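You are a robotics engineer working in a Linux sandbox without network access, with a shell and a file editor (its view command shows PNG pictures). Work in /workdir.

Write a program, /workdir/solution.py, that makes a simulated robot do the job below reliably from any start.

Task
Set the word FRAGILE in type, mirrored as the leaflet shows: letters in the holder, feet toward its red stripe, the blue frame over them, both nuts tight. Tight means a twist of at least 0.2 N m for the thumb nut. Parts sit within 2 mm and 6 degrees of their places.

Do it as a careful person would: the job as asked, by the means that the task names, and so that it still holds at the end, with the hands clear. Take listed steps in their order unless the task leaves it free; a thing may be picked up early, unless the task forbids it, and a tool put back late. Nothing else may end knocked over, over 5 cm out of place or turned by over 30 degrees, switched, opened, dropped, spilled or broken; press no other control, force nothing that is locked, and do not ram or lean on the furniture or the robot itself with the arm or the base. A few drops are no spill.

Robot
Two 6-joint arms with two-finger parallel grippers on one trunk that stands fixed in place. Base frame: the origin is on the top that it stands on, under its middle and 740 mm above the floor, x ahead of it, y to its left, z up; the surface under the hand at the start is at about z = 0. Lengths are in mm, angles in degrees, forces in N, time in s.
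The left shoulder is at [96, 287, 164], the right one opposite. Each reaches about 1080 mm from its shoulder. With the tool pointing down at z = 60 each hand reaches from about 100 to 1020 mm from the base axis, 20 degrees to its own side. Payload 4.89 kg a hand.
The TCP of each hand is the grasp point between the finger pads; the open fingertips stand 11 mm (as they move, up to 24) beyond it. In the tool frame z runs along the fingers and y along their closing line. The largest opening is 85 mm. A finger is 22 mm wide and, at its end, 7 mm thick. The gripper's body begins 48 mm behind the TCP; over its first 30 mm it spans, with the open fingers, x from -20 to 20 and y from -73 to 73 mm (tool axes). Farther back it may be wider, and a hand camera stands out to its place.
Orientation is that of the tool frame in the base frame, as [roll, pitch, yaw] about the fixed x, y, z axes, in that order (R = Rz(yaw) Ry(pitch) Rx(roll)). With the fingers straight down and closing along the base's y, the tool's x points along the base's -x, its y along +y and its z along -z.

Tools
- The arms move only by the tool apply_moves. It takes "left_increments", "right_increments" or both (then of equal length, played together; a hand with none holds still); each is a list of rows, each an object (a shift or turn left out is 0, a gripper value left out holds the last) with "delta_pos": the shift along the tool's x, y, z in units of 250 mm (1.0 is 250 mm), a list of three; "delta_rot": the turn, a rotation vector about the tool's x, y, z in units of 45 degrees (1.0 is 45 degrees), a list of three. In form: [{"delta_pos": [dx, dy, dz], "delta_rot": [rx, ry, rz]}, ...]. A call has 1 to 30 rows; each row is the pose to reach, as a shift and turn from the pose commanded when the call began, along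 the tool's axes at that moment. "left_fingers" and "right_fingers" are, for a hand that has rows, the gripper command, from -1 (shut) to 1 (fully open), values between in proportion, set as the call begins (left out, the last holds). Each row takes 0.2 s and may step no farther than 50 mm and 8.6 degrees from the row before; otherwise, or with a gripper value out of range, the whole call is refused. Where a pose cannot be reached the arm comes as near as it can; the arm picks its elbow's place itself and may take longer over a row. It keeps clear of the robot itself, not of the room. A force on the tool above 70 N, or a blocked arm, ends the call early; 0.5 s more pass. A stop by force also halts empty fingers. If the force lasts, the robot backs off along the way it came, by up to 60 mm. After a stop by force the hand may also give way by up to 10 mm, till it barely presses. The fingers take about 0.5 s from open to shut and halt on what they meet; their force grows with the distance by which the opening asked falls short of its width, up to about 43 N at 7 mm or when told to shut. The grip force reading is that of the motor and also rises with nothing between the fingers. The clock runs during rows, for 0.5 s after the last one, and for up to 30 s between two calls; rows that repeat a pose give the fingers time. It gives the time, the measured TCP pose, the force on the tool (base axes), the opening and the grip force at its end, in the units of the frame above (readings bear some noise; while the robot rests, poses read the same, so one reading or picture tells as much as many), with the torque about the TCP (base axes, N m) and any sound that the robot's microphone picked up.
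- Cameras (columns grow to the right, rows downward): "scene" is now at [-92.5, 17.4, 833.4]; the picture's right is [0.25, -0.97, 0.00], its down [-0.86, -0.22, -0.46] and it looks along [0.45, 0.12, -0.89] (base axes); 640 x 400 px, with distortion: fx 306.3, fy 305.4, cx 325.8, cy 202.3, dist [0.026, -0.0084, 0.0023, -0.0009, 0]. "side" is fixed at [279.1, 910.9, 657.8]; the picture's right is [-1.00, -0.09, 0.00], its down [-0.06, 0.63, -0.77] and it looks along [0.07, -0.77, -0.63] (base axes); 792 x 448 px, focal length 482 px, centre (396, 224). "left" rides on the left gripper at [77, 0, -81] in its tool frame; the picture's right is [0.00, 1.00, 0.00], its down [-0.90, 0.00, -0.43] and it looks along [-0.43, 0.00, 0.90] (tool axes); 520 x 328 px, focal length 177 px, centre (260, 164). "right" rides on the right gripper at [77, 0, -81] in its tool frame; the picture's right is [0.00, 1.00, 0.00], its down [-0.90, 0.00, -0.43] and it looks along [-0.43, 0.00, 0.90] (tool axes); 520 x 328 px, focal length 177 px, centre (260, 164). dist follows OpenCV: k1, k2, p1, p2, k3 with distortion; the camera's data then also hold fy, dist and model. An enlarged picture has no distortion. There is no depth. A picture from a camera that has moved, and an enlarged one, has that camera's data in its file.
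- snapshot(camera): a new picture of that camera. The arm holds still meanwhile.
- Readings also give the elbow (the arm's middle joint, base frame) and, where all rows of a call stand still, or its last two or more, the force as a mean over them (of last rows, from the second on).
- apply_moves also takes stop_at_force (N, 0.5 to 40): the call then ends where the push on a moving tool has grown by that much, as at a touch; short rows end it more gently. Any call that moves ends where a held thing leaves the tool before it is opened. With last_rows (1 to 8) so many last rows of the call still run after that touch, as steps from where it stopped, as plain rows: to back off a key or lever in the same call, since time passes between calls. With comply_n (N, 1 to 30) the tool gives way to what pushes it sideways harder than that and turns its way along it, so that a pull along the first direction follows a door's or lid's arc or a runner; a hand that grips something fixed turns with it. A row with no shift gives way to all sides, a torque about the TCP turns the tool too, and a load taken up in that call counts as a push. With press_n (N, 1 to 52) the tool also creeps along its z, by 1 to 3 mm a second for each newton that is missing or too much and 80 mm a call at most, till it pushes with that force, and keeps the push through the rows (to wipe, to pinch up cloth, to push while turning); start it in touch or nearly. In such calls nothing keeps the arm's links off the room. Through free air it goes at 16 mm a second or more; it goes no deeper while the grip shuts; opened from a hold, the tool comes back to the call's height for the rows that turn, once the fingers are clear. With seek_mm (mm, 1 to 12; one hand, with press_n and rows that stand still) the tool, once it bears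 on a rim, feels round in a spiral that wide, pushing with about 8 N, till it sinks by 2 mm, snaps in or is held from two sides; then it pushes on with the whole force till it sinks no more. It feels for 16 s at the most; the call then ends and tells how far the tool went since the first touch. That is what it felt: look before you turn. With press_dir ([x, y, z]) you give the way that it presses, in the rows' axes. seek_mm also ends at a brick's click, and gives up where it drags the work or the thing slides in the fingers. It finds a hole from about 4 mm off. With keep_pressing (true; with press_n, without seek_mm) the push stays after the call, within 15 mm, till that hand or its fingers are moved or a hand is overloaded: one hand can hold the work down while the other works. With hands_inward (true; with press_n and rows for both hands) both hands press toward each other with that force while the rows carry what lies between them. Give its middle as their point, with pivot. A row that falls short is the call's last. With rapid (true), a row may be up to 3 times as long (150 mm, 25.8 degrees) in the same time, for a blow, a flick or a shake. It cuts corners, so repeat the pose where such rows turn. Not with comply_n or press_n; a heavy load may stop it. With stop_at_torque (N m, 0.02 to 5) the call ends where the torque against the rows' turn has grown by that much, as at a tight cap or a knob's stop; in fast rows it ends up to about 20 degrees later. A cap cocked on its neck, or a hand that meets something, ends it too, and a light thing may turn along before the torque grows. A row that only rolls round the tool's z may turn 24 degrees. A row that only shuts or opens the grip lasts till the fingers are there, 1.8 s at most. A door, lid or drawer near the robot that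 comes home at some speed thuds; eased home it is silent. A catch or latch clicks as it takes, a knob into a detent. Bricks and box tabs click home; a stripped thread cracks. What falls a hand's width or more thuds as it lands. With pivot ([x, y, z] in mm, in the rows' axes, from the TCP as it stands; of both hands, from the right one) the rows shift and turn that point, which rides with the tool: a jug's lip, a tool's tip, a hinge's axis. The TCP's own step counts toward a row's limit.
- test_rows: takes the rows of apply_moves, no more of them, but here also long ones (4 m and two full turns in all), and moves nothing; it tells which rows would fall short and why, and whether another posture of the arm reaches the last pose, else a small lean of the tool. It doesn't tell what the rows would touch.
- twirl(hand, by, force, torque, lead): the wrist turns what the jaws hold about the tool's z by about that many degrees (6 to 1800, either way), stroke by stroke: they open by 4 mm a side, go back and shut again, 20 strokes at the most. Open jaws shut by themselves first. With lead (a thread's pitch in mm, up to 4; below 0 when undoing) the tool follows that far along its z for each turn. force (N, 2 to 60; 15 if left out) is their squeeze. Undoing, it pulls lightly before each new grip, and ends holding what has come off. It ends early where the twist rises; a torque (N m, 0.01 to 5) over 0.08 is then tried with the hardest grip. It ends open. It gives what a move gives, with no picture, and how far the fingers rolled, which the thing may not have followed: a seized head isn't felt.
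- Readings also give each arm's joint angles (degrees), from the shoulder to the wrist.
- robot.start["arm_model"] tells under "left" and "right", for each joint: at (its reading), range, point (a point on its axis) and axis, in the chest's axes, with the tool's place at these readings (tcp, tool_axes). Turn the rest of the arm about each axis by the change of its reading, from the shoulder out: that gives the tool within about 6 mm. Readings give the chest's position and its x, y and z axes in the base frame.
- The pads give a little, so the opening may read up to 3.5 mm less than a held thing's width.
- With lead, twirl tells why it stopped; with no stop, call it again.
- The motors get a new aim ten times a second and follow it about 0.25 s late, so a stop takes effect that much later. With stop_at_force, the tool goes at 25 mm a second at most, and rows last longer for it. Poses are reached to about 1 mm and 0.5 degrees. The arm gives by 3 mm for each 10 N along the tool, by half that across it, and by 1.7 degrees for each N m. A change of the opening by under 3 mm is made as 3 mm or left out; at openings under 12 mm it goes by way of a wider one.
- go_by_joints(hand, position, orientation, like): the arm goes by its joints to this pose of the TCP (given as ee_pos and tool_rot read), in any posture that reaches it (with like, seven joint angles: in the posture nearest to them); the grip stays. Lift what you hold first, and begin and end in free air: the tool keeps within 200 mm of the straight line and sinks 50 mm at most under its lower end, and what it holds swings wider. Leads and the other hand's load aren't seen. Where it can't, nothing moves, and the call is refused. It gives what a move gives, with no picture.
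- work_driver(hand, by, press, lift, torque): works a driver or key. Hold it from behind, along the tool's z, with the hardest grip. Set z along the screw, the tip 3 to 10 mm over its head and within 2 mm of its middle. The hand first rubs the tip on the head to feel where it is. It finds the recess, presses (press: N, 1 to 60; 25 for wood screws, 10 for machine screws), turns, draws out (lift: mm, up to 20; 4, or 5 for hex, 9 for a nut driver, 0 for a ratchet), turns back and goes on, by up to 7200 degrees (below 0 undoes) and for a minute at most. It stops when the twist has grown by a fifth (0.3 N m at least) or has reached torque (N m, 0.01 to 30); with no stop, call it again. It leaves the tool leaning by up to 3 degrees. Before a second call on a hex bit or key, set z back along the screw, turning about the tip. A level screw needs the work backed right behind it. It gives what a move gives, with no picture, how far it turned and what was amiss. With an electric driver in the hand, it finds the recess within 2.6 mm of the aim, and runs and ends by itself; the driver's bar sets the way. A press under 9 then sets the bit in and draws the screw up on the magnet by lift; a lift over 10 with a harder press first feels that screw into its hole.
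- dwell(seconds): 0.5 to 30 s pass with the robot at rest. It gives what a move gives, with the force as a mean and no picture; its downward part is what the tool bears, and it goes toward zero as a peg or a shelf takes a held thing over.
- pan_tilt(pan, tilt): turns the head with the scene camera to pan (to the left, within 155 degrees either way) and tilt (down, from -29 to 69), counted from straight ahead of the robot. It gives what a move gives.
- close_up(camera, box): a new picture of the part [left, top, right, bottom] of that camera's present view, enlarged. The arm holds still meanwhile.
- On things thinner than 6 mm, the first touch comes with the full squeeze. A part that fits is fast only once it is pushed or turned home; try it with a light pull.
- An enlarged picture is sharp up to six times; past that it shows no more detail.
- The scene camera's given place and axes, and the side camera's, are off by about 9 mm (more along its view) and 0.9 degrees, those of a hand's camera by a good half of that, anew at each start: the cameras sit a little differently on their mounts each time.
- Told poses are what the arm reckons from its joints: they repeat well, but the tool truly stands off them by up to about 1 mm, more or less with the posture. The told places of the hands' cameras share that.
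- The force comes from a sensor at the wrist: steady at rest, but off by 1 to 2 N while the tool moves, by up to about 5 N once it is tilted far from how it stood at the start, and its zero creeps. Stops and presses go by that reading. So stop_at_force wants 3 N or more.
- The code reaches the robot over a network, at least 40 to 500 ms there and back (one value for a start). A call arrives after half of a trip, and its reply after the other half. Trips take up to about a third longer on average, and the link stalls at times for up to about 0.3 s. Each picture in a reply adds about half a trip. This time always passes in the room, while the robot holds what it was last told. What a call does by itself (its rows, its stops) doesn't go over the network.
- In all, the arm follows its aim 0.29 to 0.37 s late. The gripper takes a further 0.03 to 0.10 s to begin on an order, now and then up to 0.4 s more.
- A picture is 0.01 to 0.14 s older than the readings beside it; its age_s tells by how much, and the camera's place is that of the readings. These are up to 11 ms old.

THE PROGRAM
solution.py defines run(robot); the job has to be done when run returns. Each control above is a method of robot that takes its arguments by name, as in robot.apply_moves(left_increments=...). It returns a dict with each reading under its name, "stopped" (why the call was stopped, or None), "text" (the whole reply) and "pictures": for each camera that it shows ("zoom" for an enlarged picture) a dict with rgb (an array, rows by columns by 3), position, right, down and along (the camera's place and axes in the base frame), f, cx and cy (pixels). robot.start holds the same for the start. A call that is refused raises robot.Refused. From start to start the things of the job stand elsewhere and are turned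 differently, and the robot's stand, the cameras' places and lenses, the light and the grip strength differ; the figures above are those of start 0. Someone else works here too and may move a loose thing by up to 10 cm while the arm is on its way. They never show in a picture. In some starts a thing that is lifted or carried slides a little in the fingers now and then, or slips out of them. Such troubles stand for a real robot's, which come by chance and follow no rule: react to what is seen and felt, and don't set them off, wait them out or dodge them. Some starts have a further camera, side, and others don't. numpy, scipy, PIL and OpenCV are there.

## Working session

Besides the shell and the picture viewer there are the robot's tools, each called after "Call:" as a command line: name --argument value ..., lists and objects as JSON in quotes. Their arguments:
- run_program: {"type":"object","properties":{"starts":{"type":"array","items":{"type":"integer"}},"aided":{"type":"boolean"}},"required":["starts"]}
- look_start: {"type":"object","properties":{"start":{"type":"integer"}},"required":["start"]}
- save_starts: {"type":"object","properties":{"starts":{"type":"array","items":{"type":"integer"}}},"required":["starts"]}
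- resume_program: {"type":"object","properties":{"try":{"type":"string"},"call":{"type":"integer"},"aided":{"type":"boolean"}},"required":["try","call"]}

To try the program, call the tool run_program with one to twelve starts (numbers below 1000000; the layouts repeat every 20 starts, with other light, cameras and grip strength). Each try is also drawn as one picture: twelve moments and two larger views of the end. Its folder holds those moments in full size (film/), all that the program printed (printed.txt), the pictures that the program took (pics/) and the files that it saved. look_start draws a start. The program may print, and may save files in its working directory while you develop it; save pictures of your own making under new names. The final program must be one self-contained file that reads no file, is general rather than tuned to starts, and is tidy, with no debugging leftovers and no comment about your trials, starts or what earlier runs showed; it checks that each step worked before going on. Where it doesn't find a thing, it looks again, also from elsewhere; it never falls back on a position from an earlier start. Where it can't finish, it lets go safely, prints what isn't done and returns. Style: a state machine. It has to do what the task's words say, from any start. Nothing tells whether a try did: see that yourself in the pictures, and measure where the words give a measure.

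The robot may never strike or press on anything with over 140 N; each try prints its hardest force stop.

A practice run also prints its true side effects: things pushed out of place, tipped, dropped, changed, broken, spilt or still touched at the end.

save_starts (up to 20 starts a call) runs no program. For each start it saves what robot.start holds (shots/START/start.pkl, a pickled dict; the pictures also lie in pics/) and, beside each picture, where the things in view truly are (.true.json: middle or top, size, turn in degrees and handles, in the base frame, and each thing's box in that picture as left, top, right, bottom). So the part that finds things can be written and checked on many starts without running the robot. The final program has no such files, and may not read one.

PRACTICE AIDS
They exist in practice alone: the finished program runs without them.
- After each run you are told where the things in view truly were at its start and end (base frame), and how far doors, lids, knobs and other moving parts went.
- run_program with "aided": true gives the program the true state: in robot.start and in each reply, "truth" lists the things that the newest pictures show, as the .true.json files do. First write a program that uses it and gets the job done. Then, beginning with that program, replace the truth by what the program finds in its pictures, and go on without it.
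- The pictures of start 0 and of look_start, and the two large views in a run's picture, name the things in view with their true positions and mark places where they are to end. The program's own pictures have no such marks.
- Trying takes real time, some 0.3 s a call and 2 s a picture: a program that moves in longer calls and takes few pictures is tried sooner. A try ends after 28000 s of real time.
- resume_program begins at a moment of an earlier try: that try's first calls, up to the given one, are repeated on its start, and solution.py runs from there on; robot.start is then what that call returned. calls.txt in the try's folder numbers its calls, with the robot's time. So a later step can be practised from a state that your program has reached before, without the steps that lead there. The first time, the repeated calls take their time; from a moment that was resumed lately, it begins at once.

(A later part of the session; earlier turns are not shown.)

```bash
cd /workdir; cat dev/parts/40_bench.py
```

```text
# ---------------------------------------------------------------- what lies where

NUTS, SPARES = ('first nut', 'second nut'), set(GLYPHS) - set(WORD)
STEPS = WORD, ['frame'], NUTS
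PLACES = {name: shift((3 - k) * PITCH, 0, FLOOR) for k, name in enumerate(WORD)}
PLACES['frame'] = shift(z=PAD_TOP)
PLACES.update({label: shift(s * STUD_PLACE, 0, FRAME_TOP) for label, s in zip(NUTS, (1, -1))})
SYMMETRY = {'I': (0, 180), 'frame': (0, 180), 'nut': range(0, 360, 30)}
LEAFLET = [(x, y, z) for x, z in ((0, 0), (173, 266)) for y in (-210, 210)]
HOLDER_SPREAD = (2.5, 2.5, 1, 0.2, 0.2, 1)


def kind_of(label):
    return label.split()[-1]


def seats(label):
    """The poses, in the holder's frame, in which a part is right in its place."""
    return [PLACES[label] @ turn(Z, way) for way in SYMMETRY.get(kind_of(label), (0,))]


class Bench:
    """What is known of the things on the table."""

    def __init__(self):
        self.holder = self.leaflet = self.risers = None
        self.assembly = SHAPES['holder']    # the holder with all that is fitted to it
        self.fitted = {}                    # poses in the holder's frame, by the labels of their places
        self.tight = set()
        self.loose = []
        self.unclear = []                   # spots where something may lie
        self.refuted = []                   # spots where a close look didn't bear out what was seen from afar
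        self.bare = self.boards = None      # spots of bare table, and of the boards on it

    @property
    def wanted(self):
        """The empty places of the step that is next."""
        steps = ([label for label in step if label not in self.fitted] for step in STEPS)
        return next(filter(None, steps), [])

    @property
    def cover(self):
        """The holder with its parts as a screen."""
        return [(self.assembly, self.holder)]

    def labels(self, part):
        return [label for label in self.wanted if kind_of(label) == part.kind]

    def needs(self, part):
        if part.kind == 'letter' and not part.stray:
            return set(self.wanted) & set(WORD) and SPARES <= {other.kind for other in self.loose}
        return part.stray or self.labels(part)

    def credible(self, part):
        return sum(length(part.middle - old) < 12 for old in self.refuted) < 2

    def record(self, label, pose):
        """Notes a part as fitted near this pose in the holder's frame, or with None as missing."""
        if pose is not None:
            play = (0, 0, 8 * (label not in self.tight)) if label in NUTS else (0.7, 0.7, 0)
            place = PLACES[label][:3, 3]
            pose = axes(pose[:3, 0], Z, np.clip(pose[:3, 3], place - np.multiply(play, (1, 1, 0)), place + play))
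        self.fitted = {key: value for key, value in {**self.fitted, label: pose}.items() if value is not None}
        self.tight &= set(self.fitted)
        solids = [solid for key, value in self.fitted.items() for solid in SHAPES[kind_of(key)].placed(value)]
        self.assembly = Shape(SHAPES['holder'].solids + solids, 3.0)

    def screens(self, but=None):
        return [(SHAPES[kind_of(label)], self.holder @ pose) for label, pose in self.fitted.items() if label != but]

    def small_parts(self):
        """The letters and nuts that are known, as shapes with their poses."""
        parts = self.screens() + [(SHAPES[part.kind], part.pose) for part in self.loose]
        return [(shape, pose) for shape, pose in parts if shape is not SHAPES['frame']]

    def taken(self, but=None):
        return [moved(pose, shape.middle) for shape, pose in self.small_parts() if but is None or pose is not but.pose]

    def replace(self, old, new):
        self.loose = [part for part in self.loose if part is not old] + ([new] if new else [])

    def ground(self, point):
        """About how high a part would rest there."""
        x, y, _ = np.abs(moved(inv(self.holder), point))
        return (FRAME_TOP if 'frame' in self.fitted else 17) if x < 140 and y < 30 else BOARD_HEIGHT / 2

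    def on_holder(self, part):
        """Whether a part lies on the holder or against it."""
        x, y, _ = np.abs(moved(inv(self.holder) @ part.pose, SHAPES[part.kind].points)).T
        return ((x < 140) & (y < 30)).any()

    def on_risers(self):
        """The poses of the frame where it lay at first."""
        return [self.risers @ shift(z=RISER_HEIGHT) @ turn(Z, way) for way in (0, 180)]

    def on_boards(self, points):
        """Whether any of the points lies where a board is."""
        low = points[points[:, 2] < BOARD_HEIGHT + 0.5, None, :2]
        return (length(low - self.boards[:, :2]) < 4).any()

    def blocks(self, floor, without=None, assembly=True, doubt=6.0):
        """Everything on the table as blocks for a Room, over a floor of this height."""
        slope = self.leaflet @ turn(Y, -57) @ shift(160, 0, -100)
        blocks = [(shift(z=floor - 500), (3000, 3000, 500), 0),
                  (shift(-40, 0, 300), (20, 0, 500), 50),                    # the mast of the robot's head
                  (slope, (160, 210, 100), doubt),                           # the leaflet
                  (slope @ shift(y=860), (160, 250, 100), doubt + 15),       # that of the next bench
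                  (self.leaflet @ shift(750), (500, 3000, 3000), doubt)]     # the wall behind them
        if self.risers is not None:
            blocks += [(self.risers @ shift(s * 93), (14, 34, RISER_HEIGHT), 0) for s in (-1, 1)]
        if assembly and self.holder is not None:
            blocks += self.assembly.boxes(self.holder, 1)
        for part in self.loose:
            if part is not without:
                blocks += SHAPES[part.kind].boxes(part.pose, 1)
        return blocks

    def find_leaflet(self, overview):
        """Gives the part of the table that the leaflet hides."""
        score, self.leaflet = overview.leaflet()
        if score < 0.3:
            raise Setback("the leaflet wasn't found")
        return overview.covered(moved(self.leaflet, LEAFLET), 6)

    def sight_holder(self, overview):
        """The holder's pose as the overview shows it, perhaps end for end."""
        hidden = self.find_leaflet(overview)
        mask = overview.blue if 'frame' in self.fitted else overview.pale
        guesses = [levelled(overview.bar(mask & ~hidden, 140, 30, self.assembly.middle[2])[1])]
        guesses += [] if self.holder is None else [self.holder]
        return max((locate(self.assembly, guess, overview.view_of(guess[:3, 3]), 12, (-3, -1.5, 0, 1.5, 3),
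                           (5, 5, 10, 0.01, 0.01, 2)) for guess in guesses), key=lambda found: found.share).pose

    def sight_frame(self, overview):
        """The frame as the overview shows it, taking it to lie as high as on its risers, or None."""
        score, pose = overview.bar(overview.blue & ~self.find_leaflet(overview), 136, 24, RISER_HEIGHT + 4)
        return Sighting('frame', shift(z=RISER_HEIGHT) @ pose, 0, 0) if score > 0.15 else None

    def holder_near(self, pose, view, screens=()):
        return best_fit([fit(self.assembly, pose, [view], HOLDER_SPREAD, screens=screens),
                         locate(self.assembly, pose, view, 6, (-1, 0, 1), HOLDER_SPREAD, screens)])

    def holder_around(self, pose, view, screens=()):
        return locate(self.assembly, pose, view, 50, range(-6, 7, 2), HOLDER_SPREAD, screens)

    def find_holder(self, pose, view, screens=()):
        """The fit of the holder, with all that is fitted to it, to a close view, or None."""
        found = self.holder_near(pose, view, screens)
        if found.share < 0.6:
            wider = self.holder_around(pose, view, screens)
            found = wider if wider.share > found.share + 0.08 else found
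        return found if found.share > 0.38 else None

    def agree_on_holder(self, pose, views):
        """A fit to each view, all of them at one place: the holder's slots also match when it is a slot off."""
        guesses = [pose] + [levelled(self.holder_around(pose, view).pose) for view in views]
        return max(([self.holder_near(guess, view) for view in views] for guess in guesses),
                   key=lambda fits: sum(found.share for found in fits))

    def find_stud(self, label, holder, view, screens):
        """Where a nut's stud stands in a view. The frame has play on it and so is no good guide."""
        place = holder @ PLACES[label]
        place = shift(*view.onto(place[:3, 3], PLACES[label][2, 3])) @ levelled(shift(*-place[:3, 3]) @ place)
        found = fit(SHAPES['stud'], place, [view], (2, 2) + FIXED[2:], screens=screens)
        return found.pose if found.share > 0.55 else place

    def stray_metal(self, views):
        """Points on the holder where all views show bronze or brass, though one of them ought to show none."""
        step = 2.5
        layer = grid(np.arange(-150, 151, step), np.arange(-40, 41, step))
        points = moved(self.holder, layer[:, :, None] + np.arange(10, 76, step)[:, None] * Z)
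        fitted = [solid for label, pose in self.fitted.items() if label != 'frame'
                  for solid in SHAPES[kind_of(label)].placed(self.holder @ pose)]
        metal, unexpected = True, False
        for view in views:
            bare = view.silhouette(SHAPES['holder'].placed(self.holder))
            bare &= ~ndimage.binary_dilation(view.silhouette(fitted), np.ones((5, 5)))
            steel = bare & ~view.silhouette(SHAPES['frame'].placed(self.holder @ PLACES['frame'])
                                            if 'frame' in self.fitted else [])
            red, green, blue = np.moveaxis(view.tones - np.median(view.tones[steel], 0), 2, 0)
            warm = ndimage.binary_closing((red - blue > 0.27) & (green - blue > 0.1), np.ones((9, 9)))
            column, row = np.moveaxis(np.clip(np.int32(view.pixels(points)), 0, view.size - 1), -1, 0)
            metal &= warm[row, column]
            unexpected |= bare[row, column]
        density = ndimage.gaussian_filter(np.float32(metal & unexpected), 8 / step, mode='constant')
        peaks = (density == ndimage.maximum_filter(density, int(36 / step))) & (density > 0.2)
        return points[peaks][np.argsort(-density[peaks])]

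    def strays(self, views):
        """The letters or nuts that lie on the holder out of place."""
        kind, strays = 'nut' if 'frame' in self.fitted else 'letter', []
        for centre in self.stray_metal(views)[:3]:
            part = find_tumbled(kind, views, centre, self.cover)
            apart = all(length(part.middle - other.middle) > 15 for other in strays)
            if part.share > 0.5 and apart and self.credible(part):
                strays.append(replace(part, stray=True))
        return strays

    def list_parts(self, overview, strays=()):
        """Finds the loose parts, the spots that stay unclear and the bare table."""
        hidden, self.loose, self.unclear = self.find_leaflet(overview), list(strays), []
        large = overview.covered(moved(self.holder, self.assembly.corners), 2)
        frame = None if 'frame' in self.fitted else self.sight_frame(overview)
        if frame:
            self.loose.append(frame)
            self.risers = levelled(frame.pose) if self.risers is None else self.risers
            large |= overview.covered(moved(frame.pose, SHAPES['frame'].corners), 3)
        self.collect(overview, hidden | large)
        if len(self.taken()) < len(GLYPHS) + len(NUTS):
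            self.collect(overview, hidden)
        spots = grid(range(160, 600, 20), range(-300, 420, 20)).reshape(-1, 3)
        bare = ndimage.uniform_filter(np.float32(overview.table), int(64 / overview.STEP))
        self.bare = spots[bare[overview.cell(spots)] > 0.98]
        wood = overview.opened(overview.warm & ~self.hidden_by_parts(overview), 8)
        self.boards = overview.POINTS[::2, ::2][wood[::2, ::2]]

    def hidden_by_parts(self, overview):
        """The part of the table that the known letters and nuts hide."""
        return np.any([overview.covered(moved(pose, shape.corners), 3) for shape, pose in self.small_parts()], 0)

    def collect(self, overview, hidden):
        """Adds the small parts that the overview shows beside those known."""
        tried = list(self.unclear)
        while len(tried) < 40:
            for point in overview.candidates(hidden | self.hidden_by_parts(overview)):
                view = overview.view_of(point)
                spot = view.onto(point, self.ground(view.onto(point, 30)) + 17) - 17 * Z
                behind, aside, _ = moved(inv(self.leaflet), spot)
                if all(length(spot - old) > 12 for old in tried) and (behind < 0 or abs(aside) > 215):
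                    break
            else:
                return
            tried.append(spot)
            part = recognise(view, spot, 26, self.taken())
            if part and self.credible(part):
                self.loose.append(part)
            else:
                self.unclear.append(spot)

    def seated(self, label, views, read=True):
        """The pose of a part in the holder's frame if the views show it in its place, else None.

        A letter's face must not read wrong; with `read` it has to be legible as well.
        """
        kind = kind_of(label)
        shape, place = SHAPES[kind], self.holder @ PLACES[label]
        starts = [place @ shift(z=z) @ turn(Z, way) for z in (0, 3, 6) for way in (0, 15)] if kind == 'nut' else [place]
        screens = self.screens(but=label) + [(SHAPES['holder'], self.holder)]
        spread = (1.5, 1.5, 1.2, 0.7, 0.7, 8 if kind == 'nut' else 2)
        found = best_fit(fit(shape, start, views, spread, screens=screens) for start in starts)
        if kind in WORD:
            faces = filter(None, (read_face(found.pose, view) for view in views))
            score, _, name, facing = max(faces, key=lambda face: face[0], default=(0, 0, None, None))
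            if (read or score > 0.7) and (name != kind or gap(facing, found.pose)[1] > 90):
                return None
        ends = shape.middle + np.outer((-1, 1), X) * (100 if kind == 'frame' else 0)
        offset = np.abs(moved(inv(place) @ found.pose, ends) - ends).max(0)
        placed = all(offset < (2, 2, {'nut': 8, 'frame': 4}.get(kind, 2.5))) and angle(found.pose[:3, 2], Z) < 5
        return inv(self.holder) @ found.pose if found.share > 0.47 and placed else None
```

```bash
cd /workdir; cat dev/parts/50_arm.py
```

```text
# ---------------------------------------------------------------- the arms

UPPER_ARM, FOREARM, WRIST_LINK, WRIST_OFFSET, HAND_LENGTH = 425.0, 392.0, 100.0, 134.0, 242.0
OPEN = 85.0
SAFE_HEIGHT = 360.0
HEIGHTS = (0, 115, 150, 210, 290, SAFE_HEIGHT)    # at which the hand may travel
FINGER = ((0, 8, 7), (4, 11, 7), (9, 11, 9), (16, 12, 13), (26, 12, 16), (38, 14, 22), (50, 20, 34), (62, 20, 40))
HAND = [(0, y, -66, 24) for y in (-48, -24, 0, 24, 48)] + [(0, 0, z, 46) for z in (-105, -145, -190)] + [
    (82, 0, -96, 34), (-42, 0, -105, 28)]


def hand_balls(opening):
    """The hand as balls (x, y, z, radius) in the tool frame."""
    fingers = [(x * wide, side * (opening / 2 + y * thick), finger_reach(opening) - back, 0)
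               for back, wide, thick in FINGER for x in (-1, 0, 1) for y in (0, 0.5, 1) for side in (-1, 1)]
    return np.array(fingers + HAND, float)


class Room:
    """Obstacles as rounded boxes: (pose, half sizes, radius)."""

    def __init__(self, blocks):
        back = inv(np.array([pose for pose, _, _ in blocks]))
        self.turns, self.shifts = back[:, :3, :3], back[:, :3, 3:]
        self.halves = np.array([half for _, half, _ in blocks], float)[..., None]
        self.radii = np.array([radius for _, _, radius in blocks], float)[:, None]

    def clearance(self, balls):
        out = np.abs(self.turns @ balls[:, :3].T + self.shifts) - self.halves
        distance = np.sqrt((np.maximum(out, 0) ** 2).sum(1)) + np.minimum(out.max(1), 0)
        return (distance - self.radii - balls[:, 3]).min()


class Link:
    """The robot and its latest readings."""

    def __init__(self, robot):
        self.robot, self.reading = robot, robot.start

    def call(self, control, **arguments):
        self.reading = getattr(self.robot, control)(**arguments)
        return self.reading['stopped']


class Arm:
    def __init__(self, link, name):
        self.link, self.name = link, name
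        self.side = 1 if name == 'right' else -1
        start = link.robot.start
        self.shoulder = np.add(start['arm_model'][name]['point'][0], start['chest position'])
        self.aim = self.pose
        self.parking = self.tucked(-150 * self.side)
        self.camera = Camera(link.robot, name, lambda: self.pose, (5, 5, 5, 0.6, 0.6, 0.6))

    @property
    def pose(self):
        pose = shift(*self.link.reading[self.name + '_ee_pos'])
        pose[:3, :3] = Rotation.from_euler('xyz', self.link.reading[self.name + '_tool_rot'], degrees=True).as_matrix()
        return pose

    @property
    def opening(self):
        return self.link.reading[self.name + '_width']

    @property
    def force(self):
        return np.array(self.link.reading[self.name + '_wrist_force'])

    @property
    def parked(self):
        return gap(self.aim, self.parking)[0] < 20

    def plane(self, place, along):
        """The wrist's centre, the heading of the arm's plane and the direction of the wrist link in it."""
        wrist = place - HAND_LENGTH * along
        x, y, _ = wrist - self.shoulder
        heading = np.degrees(np.arctan2(y, x) - self.side * np.arcsin(min(WRIST_OFFSET / np.hypot(x, y), 1)))
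        return wrist, heading, unit(cross(along, level(heading + 90)))

    def roll(self, pose):
        """The angle of the last joint."""
        link = self.plane(pose[:3, 3], pose[:3, 2])[2]
        return np.degrees(np.arctan2(link @ pose[:3, 1], -link @ pose[:3, 0]))

    def rolled(self, place, along, roll):
        return axes(-self.plane(place, along)[2], along, place) @ turn(Z, roll)

    def tucked(self, heading):
        """A high pose near the arm's base, in which it can swing round freely."""
        place = self.shoulder + 380 * level(heading) + self.side * WRIST_OFFSET * level(heading + 90)
        return self.rolled(np.r_[place[:2], SAFE_HEIGHT], -Z, 0)

    def posture(self, pose):
        """The wrist's centre, heading, the forearm's end in the arm's plane and its distance from the shoulder."""
        wrist, heading, link = self.plane(pose[:3, 3], pose[:3, 2])
        end = wrist - WRIST_LINK * link - self.side * WRIST_OFFSET * level(heading + 90)
        return wrist, heading, end, length(end - self.shoulder)

    def strain(self, pose):
        """How awkward a pose is for this arm; infinite where it is out of reach."""
        _, heading, end, stretch = self.posture(pose)
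        lean, roll = angle(pose[:3, 2], -Z), abs(self.roll(pose))
        behind = (end - self.shoulder) @ level(heading) < 20
        if behind or not 162 < stretch < 800 or lean > 66 or roll > 169 or abs(heading) > 165:
            return np.inf
        return (lean / 30) ** 2 + max(0, 215 - stretch) / 25 + max(0, stretch - 740) / 30 + max(0, roll - 150) / 20

    def link_balls(self, pose):
        """Wrist and forearm, and the upper arm, as balls in the base frame."""
        wrist, heading, end, stretch = self.posture(pose)
        along, aside = (end - self.shoulder) / stretch, level(heading + 90)
        run = np.clip((stretch ** 2 + UPPER_ARM ** 2 - FOREARM ** 2) / (2 * stretch), 0, UPPER_ARM)
        elbow = self.shoulder + run * along + np.sqrt(UPPER_ARM ** 2 - run ** 2) * cross(along, aside)
        offset = self.side * WRIST_OFFSET * aside
        lower = np.vstack([wrist, end + offset, np.linspace(end, elbow, 7)])
        upper = np.linspace(self.shoulder, elbow, 7) + offset
        return np.c_[lower, np.full(9, 55)], np.c_[upper, np.full(7, 66)]

    def balls(self, pose, hand):
        return np.vstack([np.c_[moved(pose, hand[:, :3]), hand[:, 3]], self.link_balls(pose)[0]])

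    def path(self, start, end, arc=False, step=45.0):
        """Poses for rows from one pose to another, straight or round the arm's base, within the wrist's range."""
        rolls = self.roll(start), self.roll(end)
        polar = [np.log(complex(*(pose[:3, 3] - self.shoulder)[:2])) for pose in (start, end)]
        steady = gap(start, end)[1] < 20 and abs(rolls[1] - rolls[0]) < 90 and not arc
        rotation = untwist(inv(start) @ end) * [0, 0, 0, 1, 1, 1]

        def at(share):
            between = start + share * (end - start)
            place = between[:3, 3]
            if steady:
                return shift(*(place - start[:3, 3])) @ start @ twist(share * rotation)
            if arc:
                spot = np.exp(polar[0] + share * (polar[1] - polar[0]))
                place[:2] = self.shoulder[:2] + [spot.real, spot.imag]
            return self.rolled(place, unit(between[:3, 2]), rolls[0] + share * (rolls[1] - rolls[0]))

        shares = np.linspace(0, 1, 2 if steady else 17)
        samples = [at(share) for share in shares]
        rows = np.cumsum([0] + [max(*np.divide(gap(a, b), (step, 7.6)), 1e-6) for a, b in zip(samples, samples[1:])])
        count = int(np.ceil(rows[-1]))
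        return [at(share) for share in np.interp(np.arange(1, count + 1) / count * rows[-1], rows, shares)]

    def legs(self, corners, arcs=()):
        pairs = enumerate(zip(corners, corners[1:]))
        return [self.path(a, b, k in arcs) for k, (a, b) in pairs if max(gap(a, b)) > 0.01]

    def high_road(self, start, end, height=SAFE_HEIGHT):
        """Legs that rise, draw the hand in, swing it round and reach out again."""
        drawn_in = [self.tucked(self.side * min(self.side * self.posture(pose)[1], 30)) for pose in (start, end)]
        return self.legs([start, raised(start, height), *drawn_in, raised(end, height), end], [2])

    def best_road(self, start, end, room, hand):
        """The high road that comes least near to things and to the end of the arm's reach."""
        def risk(pose):
            return max(0, 12 - room.clearance(self.balls(pose, hand))) + max(0, self.posture(pose)[3] - 790)

        roads = (self.high_road(start, end, height) for height in HEIGHTS[2:])
        return min(roads, key=lambda legs: sum(map(risk, sum(legs, []))))

    def routes(self, start, end, room, hand):
        """Clear ways between two poses as lists of legs: straight and curved, as low as may be, then the high road."""
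        ends = [(pose[:3, 3], room.clearance(self.balls(pose, hand)) - 1) for pose in (start, end)]

        def clear(pose):
            margin = min(12, *(least + 0.1 * length(pose[:3, 3] - place) for place, least in ends))
            return room.clearance(self.balls(pose, hand)) >= margin

        def passable(legs):
            poses = [start] + sum(legs, [])
            halves = [shift(*(b - a)[:3, 3] / 2) @ a for a, b in zip(poses, poses[1:])]
            return all(np.isfinite(self.strain(pose)) for pose in poses[3:]) and all(map(clear, poses + halves))

        bends = [[], [1]] if all(self.side * self.posture(pose)[1] > -100 for pose in (start, end)) else []
        for height in HEIGHTS:
            for arcs in list(bends):
                legs = self.legs([start, raised(start, height), raised(end, height), end], arcs)
                if passable(legs):
                    bends.remove(arcs)
                    yield legs
        yield from itertools.islice(filter(passable, (self.high_road(start, end, h) for h in HEIGHTS[2:])), 1)

    def rows(self, poses):
        rows, rotation = [], np.zeros(3)
        for pose in poses:
            step = untwist(inv(self.aim) @ pose)
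            rotation = min((step[3:], step[3:] - 360 * unit(step[3:])), key=lambda way: length(way - rotation))
            rows.append({'delta_pos': (step[:3] / 250).tolist(), 'delta_rot': (rotation / 45).tolist()})
        return {self.name + '_increments': rows}

    def can_follow(self, legs):
        """Asks the robot whether it gets through these legs without meeting itself."""
        stride = sum(map(len, legs)) // (29 - len(legs)) + 1
        poses = [pose for leg in legs for pose in leg[::-stride][::-1]]
        try:
            return not poses or 'every row is in reach' in self.link.robot.test_rows(**self.rows(poses))['text']
        except self.link.robot.Refused:
            return False

    def settle(self, aim):
        """Keeps track of the commanded pose, from which the rows count and which the readings only round."""
        step = untwist(inv(aim) @ self.pose)
        step[:3] *= 1 if length(step[:3]) > 1.3 else 0.3
        step[3:] *= 1 if length(step[3:]) > 0.8 else 0.3
        self.aim = aim @ twist(step)

    def play(self, poses, **options):
        """Plays the poses as rows; gives the reason if the robot stopped early."""
        for first in range(0, len(poses), 20):
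            part = poses[first:first + 20]
            stopped = self.link.call('apply_moves', **self.rows(part), **options)
            self.settle(part[-1])
            if stopped or gap(self.pose, part[-1])[0] > 15:
                return stopped or 'it fell short'
        return None

    def follow(self, legs):
        for leg in legs:
            stopped = self.play(leg)
            if stopped:
                raise Setback(f'the {self.name} arm stopped: {stopped}')

    def go(self, pose, step=45.0):
        self.follow([self.path(self.aim, pose, step=step)])

    def feel(self, pose, step, force):
        """Moves toward a pose till the hand meets something; tells whether it did."""
        return bool(self.play(self.path(self.aim, pose, step=step), stop_at_force=force))

    def set_fingers(self, opening):
        if abs(opening - self.opening) > 2:
            self.play([self.aim] * 3, **{self.name + '_fingers': float(opening) / 42.5 - 1})

    def resting_torque(self, count):
        """The mean of so many readings of the torque about the vertical, once the hand has come to rest."""
        torques = []
        for _ in range(count + 1):
            self.link.call('dwell', seconds=0.5)
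            torques.append(self.link.reading[self.name + '_moment'][2])
        return np.mean(torques[1:])

    def look(self, point, zoom):
        view = self.camera.look(point, zoom)
        view.screens = [(finger_screen(self.opening), view.tool)]
        return view

    def viewpoints(self, target, distance, side=None):
        """Poses from which the camera sees a target, the best first: from above, or from the side given."""
        options = []
        for yaw, lean, off_axis in itertools.product(range(0, 360, 15), (0, -20, 20), (15, 26, 40)):
            pose = axes(level(yaw), -Z, (0, 0, 0)) @ turn(Y, lean)
            sight = pose[:3, :3] @ turn(Y, -off_axis)[:3, 2]
            pose[:3, 3] = target - distance * sight - moved(pose, self.camera.mount[:3, 3])
            cost = self.strain(pose) + abs(self.roll(pose) - self.roll(self.aim)) / 300 + abs(off_axis - 18) / 15
            options.append((cost + (0 if side is None else angle(-sight, side) / 8), pose))
        return sorted((option for option in options if np.isfinite(option[0])), key=lambda option: option[0])
```

```bash
cd /workdir; cat dev/parts/60_plan.py
```

```text
# ---------------------------------------------------------------- choosing a grip

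STANDOFF = 75.0    # how far back along the fingers an approach begins
HOVER = 68.0       # the height at which a part's underside is carried
CLUTTER = 44.0     # the height of the loose parts
SLACK = 15.0       # how much wider than a part the fingers open
STAGE = 10.0       # the cost of a stop on the table
TILTS = {1: [0], 2: [-90, 90], 3: [180]}    # how a part is set down when it has so many stops before it


@dataclass(eq=False)
class Faces:
    """Two opposite faces by which a part can be held."""
    across: np.ndarray
    width: float
    half: float      # half their breadth
    bottom: float
    top: float
    middle: tuple    # the point between them at which they are taken
    depth: float     # how far the fingertips reach past that
    lowest: float    # the height that fingers coming from above stay over
    least: float     # the area that a pad has to cover
    final: bool      # whether the part can be fitted by them

    def covered(self, grip, bottom, top):
        """The area under a pad, between two heights."""
        points = grid(np.arange(0.5 - self.half, self.half), np.arange(bottom + 0.5, top))
        points = points[..., :1] * cross(Z, self.across) + points[..., 1:2] * Z + (*self.middle[:2], 0)
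        x, _, z = moved(inv(grip), points).T
        return np.sum(np.abs(x) < np.minimum(11, 8 + finger_reach(self.width) - z), where=z < finger_reach(self.width))


def faces_of(part):
    if part.kind == 'frame':
        whole = [(Y, 47.8, (x, 0, 4)) for x in range(-105, 106, 35)]
        rails = [(Y, 10.4, (x, y, 4)) for x in range(-64, 65, 32) for y in (-18.7, 18.7)]
        ends = [(X, 51.1, (x, 0, 4)) for x in (-110.5, 110.5)]
        return [Faces(across, width, 12, 0, FRAME_HEIGHT, middle, depth, 0, 60, middle == (0, 0, 4) and depth > 0)
                for across, width, middle in whole + rails + ends for depth in (2.5, 0)]
    if part.kind != 'nut':
        return [Faces(Y, 24.8, 10.3, 9.5, 31, (0, 0, 23), 9, 10, 130, True),
                Faces(X, 20.6, 12.4, 0, 31, (0, 0, 22), 9, 2, 130, False)]
    up = part.pose[2, :3]
    ways = [unit(cross(up, Z))] if 8 < angle(up, Z) < 172 else [level(way) for way in range(15, 180, 30)]
    return [Faces(way, 25.1, 3.5, 4, NUT_HEIGHT, (0, 0, 8.5), 5.5, 1.5, 30, True) for way in ways]


@dataclass(eq=False)
class Plan:
    part: Sighting
    grip: np.ndarray           # the tool's pose in the part's frame
    cost: float
    width: float               # of the part between the pads
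    opening: float             # of the fingers on their way in
    final: bool = False        # whether the part can be fitted with this grip
    rough: bool = False        # whether it may turn as the fingers shut
    arm: Arm = None
    goal: np.ndarray = None    # where the part is to go
    label: str = None          # its place in the holder, or None if it is set down for a new grip

    @property
    def grasp(self):
        return self.part.pose @ self.grip

    @property
    def standoff(self):
        return self.grasp @ shift(z=-STANDOFF)

    def over(self, pose):
        """The tool's pose that holds the part over this pose of it, at carrying height."""
        lowest = moved(pose, SHAPES[self.part.kind].corners)[:, 2].min()
        return shift(z=max(HOVER - lowest, 20)) @ pose @ self.grip

    def balls(self):
        """The hand with the part in it."""
        points = moved(inv(self.grip), SHAPES[self.part.kind].points[::7])
        return np.vstack([hand_balls(self.width), np.c_[points, np.ones(len(points))]])


class Planner:
    def __init__(self, bench, arms):
        self.bench, self.arms = bench, arms
        self.failures = []    # arm, tool pose and added cost of grips that didn't work

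    def room(self, arm, floor, **choice):
        blocks = self.bench.blocks(floor, **choice)
        for other in self.arms:
            blocks.append((shift(*other.shoulder) @ shift(z=-80), (0, 0, 80), 80))
            if other is not arm:
                balls = np.vstack(other.link_balls(other.parking))
                blocks += [(shift(*ball[:3]), (0, 0, 0), ball[3]) for ball in balls]
        return Room(blocks)

    def switch(self, arm):
        """The cost of going over to this arm."""
        return 1.5 * (arm.parked and not all(other.parked for other in self.arms))

    def effort(self, arm, pose, start=None):
        """The cost of a pose, counting the way there and earlier failures near it."""
        strain = arm.strain(pose)
        if np.isfinite(strain):
            strain += sum(cost for other, old, cost in self.failures if other is arm and max(gap(old, pose)) < 9)
            strain += abs(arm.roll(pose) - arm.roll(arm.aim if start is None else start)) / 250
        return strain + (self.switch(arm) if start is None else 0)

    def grips(self, part, floor, leans):
        """Plans, as yet without arm or goal, that take a part by two faces with the fingertips above the floor."""
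        up = part.pose[2, :3]
        for faces, lean in itertools.product(faces_of(part), leans):
            along = turn(faces.across, lean)[:3, :3] @ -Z
            rise = up - faces.across * (up @ faces.across)
            if angle(-along, up) > 66:
                continue
            grip = axes(cross(faces.across, along), along,
                        faces.middle + (faces.depth - finger_reach(faces.width)) * along)
            tips = np.vstack([hand_balls(faces.width + slack)[:36, :3] for slack in (0, SLACK)])
            if abs(lean) < 90:
                grip = shift(z=max(0, faces.lowest - moved(grip, tips)[:, 2].min())) @ grip
            grip = shift(*rise / (rise @ up) * max(0, floor - moved(part.pose @ grip, tips)[:, 2].min())) @ grip
            area = faces.covered(grip, faces.bottom, faces.top)
            if area < faces.least or (faces.bottom > 8 and faces.covered(grip, -1, faces.bottom - 0.5)):
                continue
            if not self.bench.on_boards(moved(part.pose @ grip, tips)):
                cost = 2 * faces.least / area + length(faces.middle[:2]) / 30
                yield Plan(part, grip, cost, faces.width, faces.width + SLACK, faces.final)

    def rough_grips(self, part):
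        """Plans, as yet without arm or goal, that shut on whatever of a part comes between the pads."""
        shape, room = SHAPES[part.kind], Room(self.bench.blocks(0, without=part))
        rays = grid(np.arange(-25, 26, 1.5), [0]) + np.arange(-27, 12, 1.5)[:, None] * Z
        x, _, z = rays.reshape(-1, 3).T
        ways = [axis for axis in part.pose[:3, :3].T if abs(axis[2]) < 0.7] + list(map(level, range(0, 180, 15)))
        centres = part.middle + np.outer((0, -55, 55, -100, 100) if part.kind == 'frame' else 0, part.pose[:3, 0])
        for centre, across, lean in itertools.product(centres, ways, (0, -25, 25)):
            along = turn(across, lean)[:3, :3] @ unit(cross(across, cross(across, Z)))
            basis = inv(part.pose) @ axes(cross(across, along), along, centre)
            skew = np.degrees(np.arccos(min(np.abs(basis[:3, 1]).max(), 1)))
            shares = [shape.strike(moved(basis, s * 5000 * Y), moved(basis, rays.reshape(-1, 3)))[0] for s in (-1, 1)]
            near, far = 5000 * (shares[0] - 1), 5000 * (1 - shares[1])
            for aside, depth in itertools.product(range(-12, 13, 4), range(-8, 9, 4)):
                under = (shares[0] < 9) & (np.abs(x - aside) < 10) & (z < depth)
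                area = under.sum() * 1.5 ** 2
                low, high = near.min(where=under, initial=0), far.max(where=under, initial=0)
                if area < 100 or high - low > OPEN - 15:
                    continue
                grip = basis @ shift(aside, (low + high) / 2, depth - finger_reach(high - low))
                narrowest = np.median((far - near)[under]) if skew > 8 else high - low
                for slack in (10, 6):
                    hand = np.vstack([hand_balls(width) for width in (high - low + slack, high - low, narrowest)])
                    balls = np.c_[moved(part.pose @ grip, hand[:, :3]), hand[:, 3]]
                    if room.clearance(balls) > 1 and not self.bench.on_boards(balls[:, :3]):
                        cost = skew / 5 + 400 / area + abs(aside) / 8 + length(centre - part.middle) / 50 + 6 / slack
                        yield Plan(part, grip, cost, high - low, high - low + slack, rough=True)
                        break

    def picks(self, part, floor, plans, margin=2):
        """The plans, the best first, with each arm and either way round in which the hand gets to the part."""
        rooms = {arm: self.room(arm, floor - 2.1, without=part) for arm in self.arms}
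        plans = [replace(plan, arm=arm, grip=plan.grip @ turn(Z, way))
                 for plan in plans for arm in self.arms for way in (0, 180)]
        for plan in plans:
            plan.cost += self.effort(plan.arm, plan.grasp) + plan.arm.strain(plan.standoff) / 2
        for plan in sorted((plan for plan in plans if np.isfinite(plan.cost)), key=lambda plan: plan.cost):
            way_in = (plan.grasp @ shift(z=-back) for back in (0, 12, 25, 45, STANDOFF))
            hand = hand_balls(plan.opening)
            if all(rooms[plan.arm].clearance(plan.arm.balls(pose, hand)) >= margin for pose in way_in):
                yield plan

    def into_holder(self, part, floor):
        """The best plan that takes a part straight to its place, or None."""
        if part.kind == 'frame' and self.bench.on_holder(part):
            return None    # the letters that it fell on have to be checked first
        best = None
        for plan in self.picks(part, floor, (plan for plan in self.grips(part, floor, [0]) if plan.final)):
            arm, hand = plan.arm, hand_balls(plan.opening)
            room = self.room(arm, 0, without=part, assembly=False)
            for label in self.bench.labels(part):
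                for goal in (self.bench.holder @ seat for seat in seats(label)):
                    pose = goal @ plan.grip
                    cost = plan.cost + self.effort(arm, pose, plan.grasp) + length((goal - part.pose)[:3, 3]) / 500
                    if cost < (best.cost if best else np.inf) and room.clearance(arm.balls(pose, hand)) > 3:
                        best = replace(plan, cost=cost, goal=goal, label=label)
        return best

    def free_spots(self, part):
        """Spots on the bare table with room all round, near the part and apart from each other."""
        bases = [(shift(*arm.shoulder[:2]), (0, 0, 100), 170) for arm in self.arms]
        room, spots = Room(self.bench.blocks(-200, without=part) + bases), []
        ranked = [(max(0, 75 - room.clearance(np.array([[*spot[:2], 20, 0]]))), spot) for spot in self.bench.bare]
        for crowding, spot in sorted(ranked, key=lambda item: 8 * item[0] + length(item[1] - part.middle)):
            if crowding < 35 and all(length(spot - other) > 55 for other in spots):
                spots.append(spot)
        return spots[:10]

    def set_downs(self, plan, attitude, spots):
        """The plan with each of its best goals off the holder, in this attitude."""
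        arm, shape, plans = plan.arm, SHAPES[plan.part.kind], []
        if angle((attitude @ plan.grip)[:3, 2], -Z) > 66:
            return
        goals = [(rank / 6, resting(shape, turn(Z, yaw) @ attitude, spot))
                 for rank, spot in enumerate(spots) for yaw in range(0, 360, 30)]
        if plan.part.kind == 'frame':
            goals += [(-1, pose) for pose in self.bench.on_risers()]
        for cost, goal in goals:
            cost += plan.cost + self.effort(arm, goal @ plan.grip, plan.grasp)
            if np.isfinite(cost):
                plans.append(replace(plan, cost=cost, goal=goal))
        room, hand = self.room(arm, -1.5, without=plan.part), hand_balls(plan.opening)
        body = np.c_[shape.points[::5], np.zeros(len(shape.points[::5]))]
        for plan in sorted(plans, key=lambda plan: plan.cost)[:40]:
            balls = [arm.balls(plan.goal @ plan.grip @ shift(z=-back), hand) for back in (0, 25, 50)]
            balls.append(np.c_[moved(plan.goal, body[:, :3]) + 3 * Z, body[:, 3]])
            if room.clearance(np.vstack(balls)) > 2:
                yield plan

    def by_stages(self, part, floor, stages):
        """The best plan that sets a part down from where it gets to its place with fewer stages, or None."""
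        spots, plans = self.free_spots(part), []
        leans = [0] if part.kind == 'frame' else range(-165, 181, 15)
        for plan in self.picks(part, floor, self.grips(part, floor, leans)):
            attitudes = [turn(plan.grip[:3, 1], way) for way in TILTS[stages]]
            if len(plans) < 16:
                plans += [option for attitude in attitudes
                          for option in itertools.islice(self.set_downs(plan, attitude, spots), 2)]
        for plan in sorted(plans, key=lambda plan: plan.cost):
            staged = replace(part, pose=plan.goal)
            self.bench.replace(part, staged)
            onward = (part.kind == 'letter' and stages == 1) or self.plan(staged, stages - 1)
            self.bench.replace(staged, part)
            if onward:
                return replace(plan, cost=plan.cost + STAGE * stages)
        return None

    def clear_away(self, part):
        """The best plan that brings a part onto the bare table by any grip at all, or None."""
        spots = self.free_spots(part)
        picks = itertools.islice(self.picks(part, 2.1, self.rough_grips(part), 0.5), 12)
        return next((option for plan in picks for attitude in (np.eye(4), part.pose)
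                     for option in self.set_downs(plan, attitude, spots)), None)

    def plan(self, part, stages):
        """A plan that needs this many stops off the holder, or None. The fingertips stay high if they can."""
        if stages > 1 and part.kind == 'frame':
            return None
        lowest = moved(part.pose, SHAPES[part.kind].corners)[:, 2].min()
        for floor in (BOARD_HEIGHT + 1, 1.5)[:1 + (lowest < 3)]:
            plan = self.by_stages(part, floor, stages) if stages else self.into_holder(part, floor)
            if plan:
                return plan
        return None

    def best(self, parts):
        plans = []
        for stages in range(len(TILTS) + 1):
            plans += filter(None, (self.plan(part, stages) for part in parts))
            if any(plan.cost < STAGE * (stages + 1) + 2 for plan in plans):
                break
        return min(plans or filter(None, map(self.clear_away, parts)), key=lambda plan: plan.cost, default=None)
```

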